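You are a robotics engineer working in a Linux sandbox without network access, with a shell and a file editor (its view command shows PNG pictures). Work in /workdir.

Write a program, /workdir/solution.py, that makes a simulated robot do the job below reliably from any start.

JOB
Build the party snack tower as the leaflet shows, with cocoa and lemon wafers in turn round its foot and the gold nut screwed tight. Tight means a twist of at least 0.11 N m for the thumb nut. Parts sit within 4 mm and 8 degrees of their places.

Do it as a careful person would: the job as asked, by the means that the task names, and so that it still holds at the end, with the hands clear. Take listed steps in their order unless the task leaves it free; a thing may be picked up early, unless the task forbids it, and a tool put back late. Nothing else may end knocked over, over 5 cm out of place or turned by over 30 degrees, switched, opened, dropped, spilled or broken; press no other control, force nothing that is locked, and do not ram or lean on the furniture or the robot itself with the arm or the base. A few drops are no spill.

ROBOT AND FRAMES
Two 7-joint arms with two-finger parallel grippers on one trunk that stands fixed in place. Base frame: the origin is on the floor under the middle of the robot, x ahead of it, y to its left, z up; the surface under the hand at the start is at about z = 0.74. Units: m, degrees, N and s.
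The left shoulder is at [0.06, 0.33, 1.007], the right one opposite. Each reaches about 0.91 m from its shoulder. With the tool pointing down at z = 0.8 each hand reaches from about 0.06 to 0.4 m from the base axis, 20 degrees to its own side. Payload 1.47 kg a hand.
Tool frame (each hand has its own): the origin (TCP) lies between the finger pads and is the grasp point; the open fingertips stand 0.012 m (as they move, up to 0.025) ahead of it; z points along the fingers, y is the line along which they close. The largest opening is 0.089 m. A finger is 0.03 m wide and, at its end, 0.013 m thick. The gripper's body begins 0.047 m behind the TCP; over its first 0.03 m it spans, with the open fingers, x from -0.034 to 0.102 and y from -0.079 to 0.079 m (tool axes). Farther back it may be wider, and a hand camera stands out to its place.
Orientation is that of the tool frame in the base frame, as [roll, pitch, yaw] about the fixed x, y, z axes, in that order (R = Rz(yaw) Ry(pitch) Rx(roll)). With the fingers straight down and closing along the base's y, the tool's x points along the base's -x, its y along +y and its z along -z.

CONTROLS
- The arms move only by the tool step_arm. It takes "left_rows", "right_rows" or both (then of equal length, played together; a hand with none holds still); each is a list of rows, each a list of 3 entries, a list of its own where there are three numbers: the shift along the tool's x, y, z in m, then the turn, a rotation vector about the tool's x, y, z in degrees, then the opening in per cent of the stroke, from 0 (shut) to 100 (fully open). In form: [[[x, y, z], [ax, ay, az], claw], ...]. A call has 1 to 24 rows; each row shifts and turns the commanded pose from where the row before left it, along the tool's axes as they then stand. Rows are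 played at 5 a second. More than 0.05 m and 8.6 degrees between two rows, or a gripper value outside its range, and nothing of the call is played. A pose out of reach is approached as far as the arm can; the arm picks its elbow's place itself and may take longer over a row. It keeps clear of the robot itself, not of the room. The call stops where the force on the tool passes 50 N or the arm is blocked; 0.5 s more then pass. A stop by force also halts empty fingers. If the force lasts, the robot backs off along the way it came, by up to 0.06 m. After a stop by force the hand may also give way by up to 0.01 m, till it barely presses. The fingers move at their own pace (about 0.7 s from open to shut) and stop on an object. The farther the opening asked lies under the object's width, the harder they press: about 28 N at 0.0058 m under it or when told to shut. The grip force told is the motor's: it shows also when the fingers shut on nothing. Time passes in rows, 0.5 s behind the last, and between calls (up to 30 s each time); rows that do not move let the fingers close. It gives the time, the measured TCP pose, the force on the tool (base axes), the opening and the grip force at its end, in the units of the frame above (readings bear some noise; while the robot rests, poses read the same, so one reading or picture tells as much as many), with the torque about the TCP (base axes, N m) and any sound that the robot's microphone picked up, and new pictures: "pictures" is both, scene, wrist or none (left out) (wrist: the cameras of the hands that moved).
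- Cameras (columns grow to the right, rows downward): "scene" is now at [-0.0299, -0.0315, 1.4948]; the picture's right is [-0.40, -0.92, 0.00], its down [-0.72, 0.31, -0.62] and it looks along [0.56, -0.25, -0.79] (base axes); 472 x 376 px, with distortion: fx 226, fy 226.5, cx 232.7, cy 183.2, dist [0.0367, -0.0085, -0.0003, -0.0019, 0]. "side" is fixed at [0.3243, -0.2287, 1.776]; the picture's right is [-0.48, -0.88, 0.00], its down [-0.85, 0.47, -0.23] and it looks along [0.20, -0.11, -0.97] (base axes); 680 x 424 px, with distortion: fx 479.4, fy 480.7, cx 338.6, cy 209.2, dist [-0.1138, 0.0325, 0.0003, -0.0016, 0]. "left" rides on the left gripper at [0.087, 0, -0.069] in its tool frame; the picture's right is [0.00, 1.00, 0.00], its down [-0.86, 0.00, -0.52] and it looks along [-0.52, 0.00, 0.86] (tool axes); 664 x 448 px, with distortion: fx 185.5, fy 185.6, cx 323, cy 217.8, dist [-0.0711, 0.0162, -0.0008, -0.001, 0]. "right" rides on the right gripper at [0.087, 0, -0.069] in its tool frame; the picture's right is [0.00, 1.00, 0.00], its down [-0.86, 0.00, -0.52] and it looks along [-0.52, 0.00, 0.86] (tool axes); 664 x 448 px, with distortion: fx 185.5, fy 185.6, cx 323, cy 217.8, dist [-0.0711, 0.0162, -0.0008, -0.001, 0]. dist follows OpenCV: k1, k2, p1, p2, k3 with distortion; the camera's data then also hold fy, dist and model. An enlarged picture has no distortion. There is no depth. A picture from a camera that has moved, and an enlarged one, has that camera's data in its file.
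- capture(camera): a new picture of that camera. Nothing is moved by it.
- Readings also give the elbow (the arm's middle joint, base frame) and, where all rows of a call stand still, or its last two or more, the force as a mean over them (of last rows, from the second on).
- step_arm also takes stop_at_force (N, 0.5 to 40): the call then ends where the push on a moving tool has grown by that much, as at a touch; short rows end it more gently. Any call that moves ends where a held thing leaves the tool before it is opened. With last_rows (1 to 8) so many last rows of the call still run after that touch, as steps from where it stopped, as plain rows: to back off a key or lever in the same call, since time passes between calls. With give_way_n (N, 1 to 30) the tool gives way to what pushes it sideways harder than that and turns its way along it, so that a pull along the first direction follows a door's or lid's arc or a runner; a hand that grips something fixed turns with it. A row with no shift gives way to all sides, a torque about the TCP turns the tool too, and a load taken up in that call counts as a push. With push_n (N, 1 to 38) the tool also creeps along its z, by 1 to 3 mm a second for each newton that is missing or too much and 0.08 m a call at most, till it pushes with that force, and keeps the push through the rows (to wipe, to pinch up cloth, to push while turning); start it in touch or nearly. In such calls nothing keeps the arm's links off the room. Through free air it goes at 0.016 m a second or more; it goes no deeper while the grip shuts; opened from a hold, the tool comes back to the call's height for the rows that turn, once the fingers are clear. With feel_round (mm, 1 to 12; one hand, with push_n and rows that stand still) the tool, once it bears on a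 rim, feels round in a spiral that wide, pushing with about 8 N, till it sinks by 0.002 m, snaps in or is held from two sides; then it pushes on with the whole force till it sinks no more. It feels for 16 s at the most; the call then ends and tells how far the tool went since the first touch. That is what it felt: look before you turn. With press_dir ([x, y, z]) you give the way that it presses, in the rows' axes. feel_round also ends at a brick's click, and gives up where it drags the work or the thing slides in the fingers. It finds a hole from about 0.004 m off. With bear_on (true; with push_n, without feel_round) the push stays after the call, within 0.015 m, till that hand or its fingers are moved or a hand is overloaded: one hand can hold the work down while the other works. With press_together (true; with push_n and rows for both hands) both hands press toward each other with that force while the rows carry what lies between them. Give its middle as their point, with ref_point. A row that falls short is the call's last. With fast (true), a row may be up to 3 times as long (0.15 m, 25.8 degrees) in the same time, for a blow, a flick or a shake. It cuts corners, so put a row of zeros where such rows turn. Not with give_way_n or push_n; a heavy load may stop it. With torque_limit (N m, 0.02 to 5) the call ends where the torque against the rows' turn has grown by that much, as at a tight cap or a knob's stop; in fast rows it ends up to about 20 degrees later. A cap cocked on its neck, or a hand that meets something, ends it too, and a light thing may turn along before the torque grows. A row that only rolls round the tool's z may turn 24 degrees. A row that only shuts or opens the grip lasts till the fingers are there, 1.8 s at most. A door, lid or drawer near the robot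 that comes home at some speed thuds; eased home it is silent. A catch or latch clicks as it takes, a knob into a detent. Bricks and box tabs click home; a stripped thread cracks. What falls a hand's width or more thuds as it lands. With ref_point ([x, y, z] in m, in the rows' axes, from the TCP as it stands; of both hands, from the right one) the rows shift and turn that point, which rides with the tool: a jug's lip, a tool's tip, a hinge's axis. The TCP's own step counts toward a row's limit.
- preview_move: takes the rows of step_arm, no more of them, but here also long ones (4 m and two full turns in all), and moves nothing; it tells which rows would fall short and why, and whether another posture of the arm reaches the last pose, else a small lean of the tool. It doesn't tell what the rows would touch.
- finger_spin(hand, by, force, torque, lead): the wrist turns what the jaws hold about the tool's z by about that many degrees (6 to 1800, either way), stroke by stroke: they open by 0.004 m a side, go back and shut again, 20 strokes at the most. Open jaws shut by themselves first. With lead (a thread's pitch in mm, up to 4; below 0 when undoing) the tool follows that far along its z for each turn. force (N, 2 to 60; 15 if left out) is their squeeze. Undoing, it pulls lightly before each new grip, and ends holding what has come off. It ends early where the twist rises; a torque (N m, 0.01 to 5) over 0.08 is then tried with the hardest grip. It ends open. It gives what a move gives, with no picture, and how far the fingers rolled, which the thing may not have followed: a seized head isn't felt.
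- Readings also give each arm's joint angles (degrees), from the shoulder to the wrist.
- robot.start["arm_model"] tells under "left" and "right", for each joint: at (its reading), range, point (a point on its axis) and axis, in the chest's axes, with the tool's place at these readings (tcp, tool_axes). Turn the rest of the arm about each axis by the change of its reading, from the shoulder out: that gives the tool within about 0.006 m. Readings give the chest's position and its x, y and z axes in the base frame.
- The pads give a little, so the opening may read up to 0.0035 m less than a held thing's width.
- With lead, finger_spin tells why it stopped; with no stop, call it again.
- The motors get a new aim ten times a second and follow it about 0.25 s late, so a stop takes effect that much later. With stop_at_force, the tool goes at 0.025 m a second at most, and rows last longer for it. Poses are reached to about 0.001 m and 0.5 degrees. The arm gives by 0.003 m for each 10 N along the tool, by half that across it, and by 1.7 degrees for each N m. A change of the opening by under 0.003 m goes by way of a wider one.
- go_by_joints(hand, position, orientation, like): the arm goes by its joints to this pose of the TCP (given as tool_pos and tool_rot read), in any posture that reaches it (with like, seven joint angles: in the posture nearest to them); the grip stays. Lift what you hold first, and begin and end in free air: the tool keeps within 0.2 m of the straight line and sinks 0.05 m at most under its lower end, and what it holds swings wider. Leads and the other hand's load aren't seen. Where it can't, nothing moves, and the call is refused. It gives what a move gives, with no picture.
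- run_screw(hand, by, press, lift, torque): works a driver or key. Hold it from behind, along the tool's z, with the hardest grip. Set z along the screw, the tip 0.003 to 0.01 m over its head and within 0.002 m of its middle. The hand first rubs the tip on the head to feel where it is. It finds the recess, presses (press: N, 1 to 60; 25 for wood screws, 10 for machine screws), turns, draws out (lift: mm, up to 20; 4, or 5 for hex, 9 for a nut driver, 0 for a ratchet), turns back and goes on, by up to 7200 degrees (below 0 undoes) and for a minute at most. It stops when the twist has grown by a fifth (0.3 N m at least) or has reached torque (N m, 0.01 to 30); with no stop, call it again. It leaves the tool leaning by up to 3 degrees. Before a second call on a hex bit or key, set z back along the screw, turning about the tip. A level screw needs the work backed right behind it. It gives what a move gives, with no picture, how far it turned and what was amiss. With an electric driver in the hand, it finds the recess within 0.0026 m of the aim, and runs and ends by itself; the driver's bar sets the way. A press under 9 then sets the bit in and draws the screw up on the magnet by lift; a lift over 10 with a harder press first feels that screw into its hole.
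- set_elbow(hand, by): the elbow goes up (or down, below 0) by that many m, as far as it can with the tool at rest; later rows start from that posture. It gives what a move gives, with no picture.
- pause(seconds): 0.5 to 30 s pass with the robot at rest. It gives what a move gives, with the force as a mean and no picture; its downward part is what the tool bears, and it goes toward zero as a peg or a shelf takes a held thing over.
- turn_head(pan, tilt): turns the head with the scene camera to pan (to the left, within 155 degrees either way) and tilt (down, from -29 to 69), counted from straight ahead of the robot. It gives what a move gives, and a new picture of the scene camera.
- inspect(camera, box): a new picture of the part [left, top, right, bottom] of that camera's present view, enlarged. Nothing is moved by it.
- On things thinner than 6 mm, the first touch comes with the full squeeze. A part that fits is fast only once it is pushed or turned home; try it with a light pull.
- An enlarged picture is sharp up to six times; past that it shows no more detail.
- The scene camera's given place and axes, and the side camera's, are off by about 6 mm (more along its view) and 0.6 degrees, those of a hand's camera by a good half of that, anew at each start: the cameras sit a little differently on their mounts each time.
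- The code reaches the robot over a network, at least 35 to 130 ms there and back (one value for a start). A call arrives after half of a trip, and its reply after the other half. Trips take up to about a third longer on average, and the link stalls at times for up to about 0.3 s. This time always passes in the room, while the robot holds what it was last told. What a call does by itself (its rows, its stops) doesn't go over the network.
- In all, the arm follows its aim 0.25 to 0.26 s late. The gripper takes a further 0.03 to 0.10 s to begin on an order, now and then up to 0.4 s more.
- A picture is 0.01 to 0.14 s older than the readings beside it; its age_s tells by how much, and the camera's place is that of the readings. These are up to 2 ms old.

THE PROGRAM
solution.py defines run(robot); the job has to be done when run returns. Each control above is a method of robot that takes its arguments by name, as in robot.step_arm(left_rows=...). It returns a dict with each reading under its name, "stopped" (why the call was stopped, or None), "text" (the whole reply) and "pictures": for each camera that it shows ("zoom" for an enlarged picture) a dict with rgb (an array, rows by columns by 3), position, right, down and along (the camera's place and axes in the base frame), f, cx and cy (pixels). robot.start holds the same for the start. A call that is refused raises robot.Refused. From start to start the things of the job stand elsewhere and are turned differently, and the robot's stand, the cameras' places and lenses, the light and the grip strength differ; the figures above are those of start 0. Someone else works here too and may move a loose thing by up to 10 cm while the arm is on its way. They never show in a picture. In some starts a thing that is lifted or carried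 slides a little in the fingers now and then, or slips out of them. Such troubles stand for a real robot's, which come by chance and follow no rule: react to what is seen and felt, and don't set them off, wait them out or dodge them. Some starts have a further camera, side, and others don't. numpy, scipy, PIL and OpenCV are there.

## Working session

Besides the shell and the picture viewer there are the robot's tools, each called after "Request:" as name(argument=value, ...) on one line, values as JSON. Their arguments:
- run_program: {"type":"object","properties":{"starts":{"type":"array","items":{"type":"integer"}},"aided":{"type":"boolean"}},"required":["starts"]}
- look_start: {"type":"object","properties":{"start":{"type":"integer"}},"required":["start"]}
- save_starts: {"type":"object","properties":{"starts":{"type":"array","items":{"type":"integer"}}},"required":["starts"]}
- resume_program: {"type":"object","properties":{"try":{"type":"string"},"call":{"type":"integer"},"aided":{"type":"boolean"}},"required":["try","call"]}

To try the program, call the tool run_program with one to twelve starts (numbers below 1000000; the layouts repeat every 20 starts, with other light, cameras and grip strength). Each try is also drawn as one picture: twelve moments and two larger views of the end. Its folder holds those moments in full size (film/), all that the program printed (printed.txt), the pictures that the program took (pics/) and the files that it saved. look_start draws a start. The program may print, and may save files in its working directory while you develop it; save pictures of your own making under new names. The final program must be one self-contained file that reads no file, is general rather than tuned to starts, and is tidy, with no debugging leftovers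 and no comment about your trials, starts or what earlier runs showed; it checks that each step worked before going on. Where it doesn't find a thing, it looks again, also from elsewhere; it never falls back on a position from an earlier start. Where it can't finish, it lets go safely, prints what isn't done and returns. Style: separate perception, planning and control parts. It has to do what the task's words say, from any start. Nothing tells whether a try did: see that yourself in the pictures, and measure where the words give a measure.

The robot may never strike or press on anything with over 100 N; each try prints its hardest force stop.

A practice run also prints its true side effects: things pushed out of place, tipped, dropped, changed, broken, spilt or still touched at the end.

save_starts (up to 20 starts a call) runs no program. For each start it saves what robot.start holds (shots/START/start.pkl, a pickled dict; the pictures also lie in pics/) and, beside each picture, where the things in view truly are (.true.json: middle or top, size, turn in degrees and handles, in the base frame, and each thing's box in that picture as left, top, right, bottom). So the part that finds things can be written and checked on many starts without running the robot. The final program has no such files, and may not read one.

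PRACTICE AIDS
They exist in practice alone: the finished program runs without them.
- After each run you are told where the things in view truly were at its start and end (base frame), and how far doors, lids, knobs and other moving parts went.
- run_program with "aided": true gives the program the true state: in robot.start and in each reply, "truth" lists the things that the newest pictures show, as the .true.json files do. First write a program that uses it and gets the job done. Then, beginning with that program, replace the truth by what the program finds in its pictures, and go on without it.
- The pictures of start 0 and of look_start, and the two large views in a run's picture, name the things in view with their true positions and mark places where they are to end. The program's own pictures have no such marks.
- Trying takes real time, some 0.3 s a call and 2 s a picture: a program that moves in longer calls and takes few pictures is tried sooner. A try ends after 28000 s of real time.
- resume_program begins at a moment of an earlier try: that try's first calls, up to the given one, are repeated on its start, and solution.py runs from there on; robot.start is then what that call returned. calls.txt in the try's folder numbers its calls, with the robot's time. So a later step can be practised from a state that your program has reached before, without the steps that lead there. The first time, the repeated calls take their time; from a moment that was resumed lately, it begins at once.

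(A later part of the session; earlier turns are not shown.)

Request:
run_program(starts=[0,6,9,15])

```text
start 0: the program ran to its end; ended at 89 s after 46 calls; force stops 0; side effects: none; picture: runs/014_start0/film.png
truly, at the start (base frame, m): tower base middle [0.504, -0.238, 0.757], turned -87.0 degrees; six-sided post middle [0.69, -0.485, 0.831], turned -90.0 degrees; cocoa wafer middle [0.5, -0.391, 0.786], turned 31.0 degrees; lemon wafer middle [0.447, -0.552, 0.786], turned -171.0 degrees; cocoa wafer middle [0.477, -0.48, 0.786], turned -154.0 degrees; lemon wafer middle [0.403, -0.64, 0.786], turned -67.0 degrees; cocoa wafer middle [0.605, -0.468, 0.786], turned -10.0 degrees; lemon wafer middle [0.732, -0.522, 0.786], turned -75.0 degrees; upper tier middle [0.674, -0.372, 0.753], turned -90.0 degrees; mint roll middle [0.389, -0.589, 0.775], turned 173.0 degrees; mint roll middle [0.728, -0.183, 0.775], turned -74.0 degrees; mint roll middle [0.678, -0.256, 0.775], turned 145.0 degrees; mint roll middle [0.485, -0.623, 0.775], turned -52.0 degrees; mint roll middle [0.694, -0.619, 0.775], turned -68.0 degrees; mint roll middle [0.51, -0.528, 0.775], turned -37.0 degrees; large gold collar middle [0.479, -0.045, 0.757], turned -82.0 degrees
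truly, at the end (base frame, m): tower base middle [0.504, -0.238, 0.757], turned -87.0 degrees; six-sided post middle [0.69, -0.485, 0.831], turned -90.0 degrees; cocoa wafer middle [0.5, -0.391, 0.786], turned 31.0 degrees; lemon wafer middle [0.447, -0.552, 0.786], turned -171.0 degrees; cocoa wafer middle [0.477, -0.48, 0.786], turned -154.0 degrees; lemon wafer middle [0.403, -0.64, 0.786], turned -67.0 degrees; cocoa wafer middle [0.605, -0.468, 0.786], turned -10.0 degrees; lemon wafer middle [0.732, -0.522, 0.786], turned -75.0 degrees; upper tier middle [0.674, -0.372, 0.753], turned -90.0 degrees; mint roll middle [0.389, -0.589, 0.775], turned 173.0 degrees; mint roll middle [0.728, -0.183, 0.775], turned -74.0 degrees; mint roll middle [0.678, -0.256, 0.775], turned 145.0 degrees; mint roll middle [0.485, -0.623, 0.775], turned -52.0 degrees; mint roll middle [0.694, -0.619, 0.775], turned -68.0 degrees; mint roll middle [0.51, -0.528, 0.775], turned -37.0 degrees; large gold collar middle [0.479, -0.045, 0.757], turned -82.0 degrees

start 6: the program ran to its end; ended at 47 s after 37 calls; force stops 0; side effects: none; picture: runs/014_start6/film.png
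truly, at the start (base frame, m): tower base middle [0.521, -0.245, 0.757], turned -86.0 degrees; six-sided post middle [0.74, -0.485, 0.831], turned -90.0 degrees; cocoa wafer middle [0.712, -0.622, 0.786], turned 175.0 degrees; lemon wafer middle [0.764, -0.251, 0.786], turned 176.0 degrees; cocoa wafer middle [0.457, -0.372, 0.786], turned -85.0 degrees; lemon wafer middle [0.525, -0.558, 0.786], turned 128.0 degrees; cocoa wafer middle [0.58, -0.455, 0.786], turned 143.0 degrees; lemon wafer middle [0.617, -0.543, 0.786], turned -50.0 degrees; upper tier middle [0.706, -0.389, 0.753], turned -91.0 degrees; mint roll middle [0.797, -0.565, 0.775], turned -74.0 degrees; mint roll middle [0.705, -0.558, 0.775], turned 171.0 degrees; mint roll middle [0.506, -0.382, 0.775], turned 34.0 degrees; mint roll middle [0.453, -0.468, 0.775], turned 139.0 degrees; mint roll middle [0.559, -0.629, 0.775], turned -161.0 degrees; mint roll middle [0.866, -0.596, 0.775], turned -94.0 degrees; large gold collar middle [0.54, -0.043, 0.757], turned -82.0 degrees
truly, at the end (base frame, m): tower base middle [0.521, -0.245, 0.757], turned -86.0 degrees; six-sided post middle [0.74, -0.485, 0.831], turned -90.0 degrees; cocoa wafer middle [0.712, -0.622, 0.786], turned 175.0 degrees; lemon wafer middle [0.764, -0.251, 0.786], turned 176.0 degrees; cocoa wafer middle [0.457, -0.372, 0.786], turned -85.0 degrees; lemon wafer middle [0.525, -0.558, 0.786], turned 128.0 degrees; cocoa wafer middle [0.58, -0.455, 0.786], turned 143.0 degrees; lemon wafer middle [0.617, -0.543, 0.786], turned -50.0 degrees; upper tier middle [0.706, -0.389, 0.753], turned -91.0 degrees; mint roll middle [0.797, -0.565, 0.775], turned -74.0 degrees; mint roll middle [0.705, -0.558, 0.775], turned 171.0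 degrees; mint roll middle [0.506, -0.382, 0.775], turned 34.0 degrees; mint roll middle [0.453, -0.468, 0.775], turned 139.0 degrees; mint roll middle [0.559, -0.629, 0.775], turned -161.0 degrees; mint roll middle [0.866, -0.596, 0.775], turned -94.0 degrees; large gold collar middle [0.54, -0.043, 0.757], turned -82.0 degrees

start 9: the program ran to its end; ended at 50 s after 37 calls; force stops 0; side effects: none; picture: runs/014_start9/film.png
truly, at the start (base frame, m): tower base middle [0.357, -0.133, 0.757], turned -94.0 degrees; six-sided post middle [0.54, -0.385, 0.831], turned -90.0 degrees; cocoa wafer middle [0.428, -0.342, 0.786], turned -176.0 degrees; lemon wafer middle [0.263, -0.537, 0.786], turned 106.0 degrees; cocoa wafer middle [0.432, -0.483, 0.786], turned -134.0 degrees; lemon wafer middle [0.282, -0.438, 0.786], turned -6.0 degrees; cocoa wafer middle [0.347, -0.279, 0.786], turned 122.0 degrees; lemon wafer middle [0.264, -0.366, 0.786], turned -51.0 degrees; upper tier middle [0.528, -0.22, 0.753], turned -89.0 degrees; mint roll middle [0.287, -0.292, 0.775], turned -157.0 degrees; mint roll middle [0.425, -0.287, 0.775], turned 68.0 degrees; mint roll middle [0.51, -0.528, 0.775], turned -133.0 degrees; mint roll middle [0.603, -0.435, 0.775], turned 37.0 degrees; mint roll middle [0.328, -0.395, 0.775], turned -163.0 degrees; mint roll middle [0.463, -0.393, 0.775], turned 23.0 degrees; large gold collar middle [0.344, 0.075, 0.757], turned -100.0 degrees
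truly, at the end (base frame, m): tower base middle [0.357, -0.133, 0.757], turned -94.0 degrees; six-sided post middle [0.54, -0.385, 0.831], turned -90.0 degrees; cocoa wafer middle [0.428, -0.342, 0.786], turned -176.0 degrees; lemon wafer middle [0.263, -0.537, 0.786], turned 106.0 degrees; cocoa wafer middle [0.432, -0.483, 0.786], turned -134.0 degrees; lemon wafer middle [0.282, -0.438, 0.786], turned -6.0 degrees; cocoa wafer middle [0.347, -0.279, 0.786], turned 122.0 degrees; lemon wafer middle [0.264, -0.366, 0.786], turned -51.0 degrees; upper tier middle [0.528, -0.22, 0.753], turned -89.0 degrees; mint roll middle [0.287, -0.292, 0.775], turned -157.0 degrees; mint roll middle [0.425, -0.287, 0.775], turned 68.0 degrees; mint roll middle [0.51, -0.528, 0.775], turned -133.0 degrees; mint roll middle [0.603, -0.435, 0.775], turned 37.0 degrees; mint roll middle [0.328, -0.395, 0.775], turned -163.0 degrees; mint roll middle [0.463, -0.393, 0.775], turned 23.0 degrees; large gold collar middle [0.344, 0.075, 0.757], turned -100.0 degrees

start 15: the program ran to its end; ended at 48 s after 37 calls; force stops 0; side effects: none; picture: runs/014_start15/film.png
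truly, at the start (base frame, m): tower base middle [0.329, -0.15, 0.757], turned -176.0 degrees; six-sided post middle [0.54, -0.385, 0.831], turned -90.0 degrees; cocoa wafer middle [0.461, -0.472, 0.786], turned -96.0 degrees; lemon wafer middle [0.295, -0.395, 0.786], turned 18.0 degrees; cocoa wafer middle [0.385, -0.384, 0.786], turned 21.0 degrees; lemon wafer middle [0.425, -0.534, 0.786], turned 107.0 degrees; cocoa wafer middle [0.268, -0.518, 0.786], turned -141.0 degrees; lemon wafer middle [0.27, -0.28, 0.786], turned 160.0 degrees; upper tier middle [0.535, -0.255, 0.753], turned -90.0 degrees; mint roll middle [0.36, -0.453, 0.775], turned -21.0 degrees; mint roll middle [0.484, -0.607, 0.775], turned -47.0 degrees; mint roll middle [0.392, -0.332, 0.775], turned -20.0 degrees; mint roll middle [0.577, -0.355, 0.775], turned 165.0 degrees; mint roll middle [0.311, -0.337, 0.775], turned -148.0 degrees; mint roll middle [0.495, -0.146, 0.775], turned 126.0 degrees; large gold collar middle [0.309, 0.06, 0.757], turned -63.0 degrees
truly, at the end (base frame, m): tower base middle [0.329, -0.15, 0.757], turned -176.0 degrees; six-sided post middle [0.54, -0.385, 0.831], turned -90.0 degrees; cocoa wafer middle [0.461, -0.472, 0.786], turned -96.0 degrees; lemon wafer middle [0.295, -0.395, 0.786], turned 18.0 degrees; cocoa wafer middle [0.385, -0.384, 0.786], turned 21.0 degrees; lemon wafer middle [0.425, -0.534, 0.786], turned 107.0 degrees; cocoa wafer middle [0.268, -0.518, 0.786], turned -141.0 degrees; lemon wafer middle [0.27, -0.28, 0.786], turned 160.0 degrees; upper tier middle [0.535, -0.255, 0.753], turned -90.0 degrees; mint roll middle [0.36, -0.453, 0.775], turned -21.0 degrees; mint roll middle [0.484, -0.607, 0.775], turned -47.0 degrees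; mint roll middle [0.392, -0.332, 0.775], turned -20.0 degrees; mint roll middle [0.577, -0.355, 0.775], turned 165.0 degrees; mint roll middle [0.311, -0.337, 0.775], turned -148.0 degrees; mint roll middle [0.495, -0.146, 0.775], turned 126.0 degrees; large gold collar middle [0.309, 0.06, 0.757], turned -63.0 degrees
```

```bash
cd /workdir && wc -l src/*.py; for s in 0 6 9 15; do echo == $s; grep -E "CAL|fits|STOCK|GIVE|Error" runs/014_start$s/log.txt | cut -c1-150; done; head -12 runs/014_start0/log.txt | cut -c1-200
```

```text
  110 src/a_geometry.py
  244 src/b_shapes.py
  483 src/c_perception.py
  277 src/d_planning.py
  108 src/e_control.py
  337 src/f_job.py
  128 src/z_debug.py
 1687 total
== 0
CAL 8 [0.4 -0.4 3.5] [-0.35 -0.05 -0.24] (503.9 -238.3 739.6 y-27.5 t0.0)
   fits upper tier 43 16 9 4 3 (673.9 -372.3 739.6 y0.0 t0.0)
   fits large collar 76 9 9 4 4 (479.4 -45.1 739.6 y0.1 t0.0)
   fits small collar 75 8 6 3 (659.1 -8.6 739.6 y0.6 t0.0)
   fits lemon wafer 70 65 37 17 16 12 11 (731.8 -522.0 739.6 y105.7 t0.0)
   fits cocoa wafer 72 71 71 39 18 (499.7 -390.8 739.6 y29.8 t0.0)
   fits mint roll 70 68 62 61 61 61 32 27 26 (485.0 -623.1 739.6 y-0.1 t0.0)
   fits nut 68 22 19 14 13 (682.0 -141.6 739.6 y0.1 t0.0)
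   fits holder 56 (690.0 -523.6 739.6 y90.1 t0.0)
   fits star 71 71 33 27 23 22 18 18 17 (690.2 -550.0 744.1 y88.8 t0.0)
   fits post 68 67 46 (690.2 -484.8 744.1 y-89.6 t0.0)
   fits lemon wafer 27 22 19 14 (386.5 -710.3 749.6 y174.1 t90.0)
   fits lemon wafer 32 (395.1 -615.6 759.6 y-107.8 t90.0)
STOCK missing ['lemon wafer']
CAL 11 [0.5 -1.0 3.7] [-0.42 -0.06 -0.24] (504.0 -238.2 739.2 y-27.5 t0.0)
== 6
CAL 8 [-1.9 1.4 1.6] [0.08 0.09 0.13] (521.7 -244.9 739.7 y-26.1 t0.0)
   fits upper tier 59 11 10 9 2 (706.8 -388.5 739.7 y28.9 t0.0)
   fits large collar 68 14 9 5 (541.4 -42.4 739.7 y-1.3 t0.0)
   fits small collar 67 7 5 4 3 (712.4 -57.6 739.7 y0.4 t0.0)
   fits lemon wafer 68 65 64 16 11 9 5 (764.0 -250.5 739.7 y176.2 t0.0)
   fits cocoa wafer 70 65 45 24 11 (580.2 -454.1 739.7 y143.7 t0.0)
   fits mint roll 69 68 63 62 60 59 37 22 20 (559.8 -628.6 739.7 y-1.2 t0.0)
   fits nut 62 21 17 16 15 (766.2 -172.6 739.7 y0.7 t0.0)
   fits holder 46 (740.4 -539.4 739.7 y89.8 t0.0)
   fits star 22 21 11 10 9 7 6 4 1 (740.2 -570.4 744.2 y-92.8 t0.0)
   fits post 35 29 28 24 22 21 (740.4 -504.9 744.2 y-90.7 t0.0)
   fits star 1 0 (792.8 -567.5 743.7 y-177.2 t90.0)
   fits post 24 23 22 21 20 (993.8 -813.1 751.7 y-179.9 t90.0)
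STOCK missing ['star', 'post']
== 9
CAL 8 [-1.2 -0.4 7.2] [ 0.41  0.07 -0.01] (356.3 -132.1 739.4 y26.3 t0.0)
   fits upper tier 61 9 7 5 5 (528.0 -219.3 739.4 y31.4 t0.0)
   fits large collar 71 15 10 9 4 (343.8 75.9 739.4 y-0.1 t0.0)
   fits small collar 68 6 6 5 4 (522.6 57.8 739.4 y-0.6 t0.0)
   fits lemon wafer 67 65 38 15 9 7 6 (281.3 -437.0 739.4 y174.2 t0.0)
   fits cocoa wafer 72 69 53 16 (432.4 -483.0 739.4 y46.9 t0.0)
   fits mint roll 70 67 64 63 61 60 25 22 15 (424.4 -286.1 739.4 y-0.4 t0.0)
   fits nut 68 27 16 15 (492.9 -92.9 739.4 y-0.5 t0.0)
   fits holder 46 (539.9 -430.7 739.4 y90.4 t0.0)
   fits star 41 32 30 25 20 19 19 13 11 (539.5 -463.7 743.9 y-90.1 t0.0)
   fits post 30 30 27 (544.1 -403.7 743.9 y-58.0 t0.0)
   fits post 26 23 22 20 18 (228.1 -423.2 751.4 y-0.5 t90.0)
STOCK missing ['post']
== 15
CAL 8 [-1.0 -0.4 4.1] [ 0.17  0.09 -0.1 ] (328.6 -149.3 738.7 y4.0 t0.0)
   fits upper tier 57 12 12 11 11 (534.8 -254.7 738.7 y30.1 t0.0)
   fits large collar 65 11 10 7 3 (308.5 60.3 738.7 y-1.5 t0.0)
   fits small collar 66 8 7 4 4 (493.2 48.9 738.7 y0.3 t0.0)
   fits lemon wafer 68 67 66 17 11 11 5 (269.7 -279.8 738.7 y161.0 t0.0)
   fits cocoa wafer 68 66 65 11 (267.6 -517.4 738.7 y39.5 t0.0)
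   fits mint roll 69 68 66 61 61 58 29 27 20 (391.9 -331.3 738.7 y0.1 t0.0)
   fits nut 66 25 22 17 15 (495.5 -94.6 738.7 y-0.4 t0.0)
   fits holder 37 (552.0 -426.9 738.7 y90.2 t0.0)
   fits star  
   fits post  
   fits star 0 0 (539.9 -452.8 742.7 y47.3 t90.0)
   fits post 35 32 26 23 21 (605.5 -211.2 750.7 y-0.0 t90.0)
STOCK missing ['holder', 'star', 'post']
  #1 t2 go_by z1.0799 e[-0.7 0.6 -0.1] r F[0.3, 0.3, -0.9] Tz0.04 w0.0889 
  #2 t5 go_by z1.0256 e[0.1 0.3 0.2] r F[-0.2, -0.4, 0.2] Tz-0.02 w0.0887 
  #3 t6 pause z1.0258 e[0.3 -0.1 0.4] r[-0.2 0.1 0.0] F[-0.3, -0.8, 1.1] Tz0.01 w0.0887 
  look #4 f258
   tower 53 (507.2 -238.9 741.0 y-27.7 t0.0) moved [1.2 2.1 1.0] lean [0.0 0.0 0.0]
   tower 36 (506.5 -239.0 740.5 y-19.1 t0.0) moved [0.5 2.0 0.5] lean [0.0 0.0 0.0]
   tower 28 (506.5 -238.6 740.4 y7.8 t0.0) moved [0.5 2.4 0.4] lean [0.0 0.0 0.0]
   tower 30 (506.3 -238.9 740.3 y13.2 t0.0) moved [0.3 2.1 0.3] lean [0.0 0.0 0.0]
   tower 37 (506.8 -238.9 740.7 y26.4 t0.0) moved [0.8 2.1 0.7] lean [0.0 0.0 0.0]
   tower 56 (506.9 -238.8 741.9 y-27.7 t0.0) moved [-0.3 0.1 0.9] lean [0.0 0.0 0.0]
  #5 t10 go_by z0.9769 e[0.3 -0.5 -0.0] r F[0.8, 0.4, 0.4] Tz0.00 w0.0887 
  #6 t12 pause z0.9770 e[0.1 -0.2 0.1] r[-0.2 0.2 0.0] F[0.6, 0.0, -0.5] Tz-0.01 w0.0887 
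```

```bash
cd /workdir && wc -l src/*.py && cat src/a_geometry.py src/b_shapes.py
```

```text
  110 src/a_geometry.py
  244 src/b_shapes.py
  483 src/c_perception.py
  277 src/d_planning.py
  108 src/e_control.py
  337 src/f_job.py
  128 src/z_debug.py
 1687 total
"""Builds the party snack tower with a two-armed robot.

The file has five parts: geometry and part models, perception, planning, control and the job itself.
Poses are 4 x 4 matrices in the robot's base frame; lengths are in metres and angles in degrees.
"""
import functools
import itertools

import cv2
import numpy as np
from scipy.optimize import least_squares
from scipy.spatial.transform import Rotation
from scipy.stats import qmc

# ======================================================================================================
# Geometry
# ======================================================================================================

X, Y, Z = np.eye(3)


def unit(vectors):
    return vectors / np.maximum(np.linalg.norm(vectors, axis=-1, keepdims=True), 1e-12)


def shift(x=0.0, y=0.0, z=0.0):
    pose = np.eye(4)
    pose[:3, 3] = x, y, z
    return pose


def turn(axis, degrees=1.0):
    pose = np.eye(4)
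    pose[:3, :3] = Rotation.from_rotvec(np.radians(degrees) * np.asarray(axis, float)).as_matrix()
    return pose


def pose_of(position, axes):
    """The pose at a position whose axes are nearest to the given columns."""
    pose = shift(*position)
    pose[:3, :3] = Rotation.from_matrix(axes).as_matrix()
    return pose


def inverse(pose):
    return np.linalg.inv(pose)


def raised(pose, height):
    return shift(0, 0, height) @ pose


def carry(pose, points):
    """Maps points by one pose or by a stack of poses."""
    return points @ np.swapaxes(pose[..., :3, :3], -1, -2) + pose[..., None, :3, 3]


def twists(steps):
    """Poses for rows of [shift, rotation vector in radians]."""
    steps = np.atleast_2d(steps)
    poses = np.tile(np.eye(4), (len(steps), 1, 1))
    poses[:, :3, :3] = Rotation.from_rotvec(steps[:, 3:]).as_matrix()
    poses[:, :3, 3] = steps[:, :3]
    return poses


def rotation_between(first, second):
    """Rotation vector in degrees, in the first pose's axes, that turns it into the second."""
    return np.degrees(Rotation.from_matrix(first[:3, :3].T @ second[:3, :3]).as_rotvec())


def distance(first, second):
    return float(np.linalg.norm(first[:3, 3] - second[:3, 3]))


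def blend(first, second, share):
    pose = first @ turn(rotation_between(first, second), share)
    pose[:3, 3] = first[:3, 3] + share * (second[:3, 3] - first[:3, 3])
    return pose


def heading(pose):
    return np.degrees(np.arctan2(pose[1, 0], pose[0, 0]))


def tilt(pose):
    return np.degrees(np.arccos(np.clip(pose[..., 2, 2], -1, 1)))


def upright(pose):
    return shift(*pose[:3, 3]) @ turn(Z, heading(pose))


def pointing_down(yaw=0.0, pitch=0.0):
    """Tool orientation with the fingers down; at yaw 0 the hand camera is on the robot's side."""
    return turn(Z, yaw) @ turn(Y, 180 + pitch)


def polygon(radius, corners=36, centre=(0.0, 0.0), phase=0.0):
    angles = np.radians(phase) + np.arange(corners) * 2 * np.pi / corners
    return np.asarray(centre) + radius * np.c_[np.cos(angles), np.sin(angles)]


def hexagon(across_flats):
    return polygon(across_flats / np.sqrt(3), 6)


def rectangle(length, width, centre=(0.0, 0.0), angle=0.0):
    corners = np.array([[1, -1], [1, 1], [-1, 1], [-1, -1]]) * [length / 2, width / 2] + centre
    return corners @ turn(Z, angle)[:2, :2].T


# ======================================================================================================
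# Models of the parts and of the hand
# ======================================================================================================

def along_loop(corners, spacing):
    """Evenly spread points on a closed outline, and the outline's direction at each."""
    sides = np.roll(corners, -1, 0) - corners
    counts = np.maximum(1, np.round(np.linalg.norm(sides, axis=1) / spacing)).astype(int)
    index = np.repeat(np.arange(len(corners)), counts)
    share = np.concatenate([(np.arange(count) + 0.5) / count for count in counts])
    return corners[index] + share[:, None] * sides[index], unit(sides)[index]


class Solid:
    """A convex block between a lower and an upper outline. A hollow one is cut out of the others."""

    def __init__(self, outline, bottom, top, upper=None, hollow=False, pose=np.eye(4), drawn=True):
        upper = outline if upper is None else upper
        self.lower = carry(pose, np.c_[outline, np.full(len(outline), bottom)])
        self.upper = carry(pose, np.c_[upper, np.full(len(outline), top)])
        self.corners = np.r_[self.lower, self.upper]
        self.sign, self.drawn = -1 if hollow else 1, drawn
        self.walls = unit(np.cross(np.roll(self.lower, -1, 0) - self.lower, self.upper - self.lower))
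        self.normals = np.r_[self.walls, [-pose[:3, 2], pose[:3, 2]]]
        self.offsets = (self.normals * np.r_[self.lower, self.lower[:1], self.upper[:1]]).sum(1)

    def edges(self, spacing=0.004):
        """Rows of point, direction and two wall normals; an edge with normals shows only as an outline."""
        rows = []
        for loop in (self.lower, self.upper):
            if len(loop) > 12:
                points, directions = loop, unit(np.roll(loop, -1, 0) - np.roll(loop, 1, 0))
            else:
                points, directions = along_loop(loop, spacing)
            rows.append(np.c_[points, directions, np.zeros((len(points), 6))])
        rise = self.upper - self.lower
        count = int(np.linalg.norm(rise[0]) / (1.25 * spacing))
        smooth = np.c_[self.walls, np.roll(self.walls, 1, 0)] * (len(rise) > 6)
        rows += [np.c_[self.lower + (k + 0.5) / count * rise, unit(rise), smooth] for k in range(count)]
        return np.vstack(rows)

    def skin(self, spacing):
        """Points that cover the surface."""
        def shares(first, second):
            return np.linspace(0, 1, 2 + int(np.linalg.norm(second - first, axis=-1).max() / spacing))
        loops = [self.lower + share * (self.upper - self.lower) for share in shares(self.lower, self.upper)]
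        for cap in (self.lower, self.upper):
            loops += [cap + share * (cap.mean(0) - cap) for share in shares(cap, cap.mean(0))[1:-1]]
        return np.vstack([np.r_[loop, along_loop(loop, spacing)[0]] for loop in loops])


class Shape:
    """What a kind of thing looks like, how it can lie on the table and under which turns it stays the same."""

    def __init__(self, name, solids, colours=None, symmetry=1, rests=(), outline=None):
        self.name, self.solids, self.colours, self.symmetry = name, solids, colours, symmetry
        self.normals = np.vstack([solid.normals for solid in solids]).astype(np.float32)
        self.offsets = np.concatenate([solid.offsets for solid in solids]).astype(np.float32)
        self.firsts = np.cumsum([0] + [len(solid.offsets) for solid in solids[:-1]])
        self.signs = np.array([solid.sign for solid in solids])
        self.corners = np.vstack([solid.corners for solid in solids])
        self.middle = (self.corners.min(0) + self.corners.max(0)) / 2
        self.radius = np.linalg.norm(self.corners - self.middle, axis=1).max()
        self.height = self.corners[:, 2].max()
        edges = np.vstack([solid.edges() for solid in solids if solid.drawn] + ([] if outline is None else [outline]))
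        self.edges = edges[np.unique(edges[:, :3].round(5), axis=0, return_index=True)[1]]
        self.rests = [np.eye(4)] + [self.laid_down(turn(axis, angle)) for axis, angle in rests]

    def laid_down(self, rotation):
        middle = carry(rotation, self.middle[None])[0]
        return shift(-middle[0], -middle[1], -carry(rotation, self.corners)[:, 2].min()) @ rotation

    def contains(self, points, slack=0.0):
        outside = np.maximum.reduceat(points.astype(np.float32) @ self.normals.T - self.offsets, self.firsts, 1)
        return (outside < slack * self.signs) @ self.signs > 0

    def thickness(self, eye, points):
        """How much of the shape lies between the eye and each of the points."""
        rays = (points - eye).astype(np.float32)
        slopes = rays @ self.normals.T
        crossings = (self.offsets - self.normals @ eye.astype(np.float32)) / np.where(slopes == 0, 1e-12, slopes)
        enter = np.maximum.reduceat(np.where(slopes < 0, crossings, 0), self.firsts, 1).clip(0, 1)
        leave = np.minimum.reduceat(np.where(slopes >= 0, crossings, 1), self.firsts, 1).clip(0, 1)
        return np.maximum(leave - enter, 0) @ self.signs * np.linalg.norm(rays, axis=1)

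    def core(self):
        """Points spread through the inside."""
        points = np.random.default_rng(0).uniform(self.corners.min(0), self.corners.max(0), (4000, 3))
        return points[self.contains(points)][:120]

    def cloud(self):
        """Points that cover the outside closely."""
        points = np.vstack([solid.skin(0.0022) for solid in self.solids if solid.sign > 0])
        points = points[np.unique((points / 0.001).round(), axis=0, return_index=True)[1]]
        return points[self.contains(points, 0.0002)].astype(np.float32)

    def spins(self, most=24):
        count = min(self.symmetry, most)
        return np.array([turn(Z, 360 * k / count) for k in range(count)])


def recess(outline, mouth, floor, top, chamfer):
    return [Solid(outline, floor, top - chamfer, hollow=True), Solid(outline, top - chamfer, top, mouth, hollow=True)]


def ring_of_six(radius, height):
    return [turn(Z, 90 + 60 * k) @ shift(radius, 0, height) for k in range(6)]


POCKETS = [pocket @ turn(Z, 90) for pocket in ring_of_six(0.0537, 0.012)]
HOLES = ring_of_six(0.0418, 0.005)
ROUND = 360
GOLD = {"yellow": 1, "gold": 1}


def base_shape():
    solids = [Solid(polygon(0.085, 48), 0, 0.012), Solid(polygon(0.0725, 48), 0.012, 0.034)]
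    solids += recess(hexagon(0.0246), hexagon(0.0286), 0.012, 0.034, 0.002)
    for angle in range(90, 450, 60):
        pocket, mouth = (rectangle(0.0215 + extra, 0.0414 + extra, (0.0537, 0), angle) for extra in (0, 0.004))
        solids += recess(pocket, mouth, 0.012, 0.034, 0.002)
    return Shape("base", solids, {"white": 1, "card": 1, "pink": 1}, 6)


def tier_shape():
    solids = [Solid(polygon(0.0636, 48), 0, 0.005), Solid(polygon(0.0577, 48), 0.005, 0.0175),
              Solid(polygon(0.016, 24), 0.0175, 0.0255), Solid(hexagon(0.0168), 0, 0.0255, hollow=True)]
    for hole in HOLES:
        solids += recess(polygon(0.0105, 16, hole[:2, 3]), polygon(0.0123, 16, hole[:2, 3]), 0.005, 0.0175, 0.0018)
    return Shape("upper tier", solids, {"white": 1, "card": 0.4}, 6)


def star_shape():
    points = polygon(0.0238, 5, (0, 0.062), 90)
    notches = polygon(0.0119, 5, (0, 0.062), 126)
    standing = turn(X, 90)
    solids = [Solid(np.array([(0, 0.062), notches[k - 1], points[k], notches[k]]), -0.004, 0.004, pose=standing,
                    drawn=False) for k in range(5)]
    outline = Solid(np.stack([points, notches], 1).reshape(-1, 2), -0.004, 0.004, pose=standing).edges(0.003)
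    return Shape("star", solids + [Solid(polygon(0.004, 16), 0, 0.05)], {"red": 1}, 2, [(X, 90)], outline)


def collar_shape(name, inner, height):
    solids = [Solid(polygon(inner + 0.002, 72), 0, height), Solid(polygon(inner, 72), 0, height, hollow=True)]
    return Shape(name, solids, GOLD, ROUND)


def wafer_shape(name, colours):
    return Shape(name, [Solid(rectangle(0.04, 0.02), 0, 0.092)], colours, 2, [(X, 90), (Y, 90)])


BASE, TIER, STAR = base_shape(), tier_shape(), star_shape()
POST = Shape("post", [Solid(hexagon(0.024), 0, 0.1355), Solid(hexagon(0.0159), 0.1355, 0.1585),
                      Solid(polygon(0.0039, 16), 0.1585, 0.173)], {"wood": 1, "brown": 1, "card": 1}, 6, [(X, 90)])
COCOA = wafer_shape("cocoa wafer", {"cocoa": 1, "brown": 0.5, "card": 0.4, "white": 0.3})
LEMON = wafer_shape("lemon wafer", {"yellow": 1, "gold": 0.5, "card": 0.4, "white": 0.3})
LARGE_COLLAR, SMALL_COLLAR = collar_shape("large collar", 0.0741, 0.034), collar_shape("small collar", 0.0591, 0.03)
ROLL = Shape("mint roll", [Solid(polygon(0.01, 24), 0, 0.07)], {"blue": 1, "white": 0.7, "card": 0.3}, ROUND, [(X, 90)])
COLLARS = (LARGE_COLLAR, SMALL_COLLAR)
NUT = Shape("nut", [Solid(polygon(0.011, 24), 0, 0.015), Solid(polygon(0.0149, 24), 0.015, 0.035),
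                    *recess(polygon(0.0043, 16), polygon(0.0055, 16), 0, 0.035, 0.0012)],
            GOLD, ROUND, [(X, 90), (X, 180)])
HOLDER = Shape("holder", [Solid(rectangle(0.11, 0.048), 0, 0.024)], {"brown": 1, "cocoa": 0.7}, 2)
POST_IN_HOLDER, STAR_IN_HOLDER = shift(-0.03, 0, 0.0045), shift(0.035, 0, 0.0045)


def fingertip(opening):
    """How far the fingertips stand ahead of the tool's origin."""
    return np.sqrt(0.055 ** 2 - (opening / 2 - 0.009) ** 2) - 0.0299


def block(x, y, z, upper_y=None):
    """A box given by its spans; its span in y may be another at the upper end."""
    def outline(span):
        return rectangle(x[1] - x[0], abs(span[1] - span[0]), (np.mean(x), np.mean(span)))
    return Solid(outline(y), *z, outline(upper_y or y))


@functools.lru_cache(None)
def hand_model(millimetres):
    """For an opening: the shape that hides things from the hand camera, and points that cover the whole hand."""
    half, tip = millimetres / 2000, fingertip(millimetres / 1000)
    fingers, limbs = [], []
    for side in (1, -1):
        def span(inner, outer):
            return side * (half + inner), side * (half + outer)
        fingers += [block((-0.015, 0.015), span(0, 0.007), (tip - 0.04, tip)),
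                    block((-0.009, 0.009), span(0.007, 0.013), (tip - 0.04, tip - 0.007)),
                    block((-0.009, 0.009), span(0, 0.031), (tip - 0.06, tip - 0.04), span(0, 0.014))]
        limbs += [block((-0.013, 0.013), (side * 0.008, side * 0.03), (-0.066, tip - 0.042), span(0, 0.016)),
                  block((-0.009, 0.009), span(0, 0.031), (tip - 0.068, tip - 0.06)),
                  block((-0.007, 0.007), (side * 0.05, side * 0.087), (-0.09, -0.045), (side * 0.061, side * 0.075))]
    palm = Solid(rectangle(0.068, 0.1), -0.08, -0.045, rectangle(0.042, 0.092))
    fittings = [block((-0.056, -0.033), (-0.016, 0.016), (-0.126, -0.08)),
                block((0.075, 0.111), (-0.015, 0.015), (-0.104, -0.063)),
                block((0.037, 0.085), (-0.005, 0.005), (-0.135, -0.095)),
                block((-0.0375, 0.0375), (-0.05, 0.05), (-0.15, -0.08))]
    wrist = Solid(polygon(0.058, 12), -0.3, -0.15)
    skin = [solid.skin(0.006) for solid in fingers] + [solid.skin(0.012) for solid in limbs + [palm] + fittings]
    return Shape("hand", fingers + limbs + [palm]), np.vstack(skin + [wrist.skin(0.03)]).astype(np.float32)


class Part:
    """One thing on the table, in the hand or on the tower."""

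    def __init__(self, shape, pose):
        self.shape, self.pose = shape, pose

    @property
    def middle(self):
        return carry(self.pose, self.shape.middle[None])[0]

    def thickness(self, eye, points):
        back = inverse(self.pose)
        return self.shape.thickness(carry(back, eye[None])[0], carry(back, points))


class Slot:
    """A part's place in the base's frame.

    The part is held `over` that place for a last look, meets a close fit `depth` above it, and may be let go once
    it is within `play` of it.
    """

    def __init__(self, shape, pose, over, depth, play, on_post=True):
        self.shape, self.pose, self.on_post = shape, pose, on_post
        self.over, self.depth, self.play = over, depth, play


def leaflet_steps():
    """The leaflet's steps in their order; the slots of one step may be filled in any order."""
    tier = shift(0, 0, 0.1475)
    return [[Slot(POST, shift(0, 0, 0.012), 0.04, 0.022, 0.01)],
            [Slot((COCOA, LEMON)[k % 2], pocket, 0.04, 0.022, 0.01, False) for k, pocket in enumerate(POCKETS)],
            [Slot(LARGE_COLLAR, shift(0, 0, 0.012), 0.08, 0.022, 0.052, False)],
            [Slot(TIER, tier, 0.052, 0.023, 0.01)],
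            [Slot(NUT, shift(0, 0, 0.173), 0.03, 0.012, 0.0098)],
            [Slot(ROLL, tier @ hole, 0.03, 0.0125, 0.006) for hole in HOLES],
            [Slot(SMALL_COLLAR, tier @ shift(0, 0, 0.005), 0.057, 0.0125, 0.01)],
            [Slot(STAR, shift(0, 0, 0.1917), 0.035, 0.0163, 0.008)]]
```

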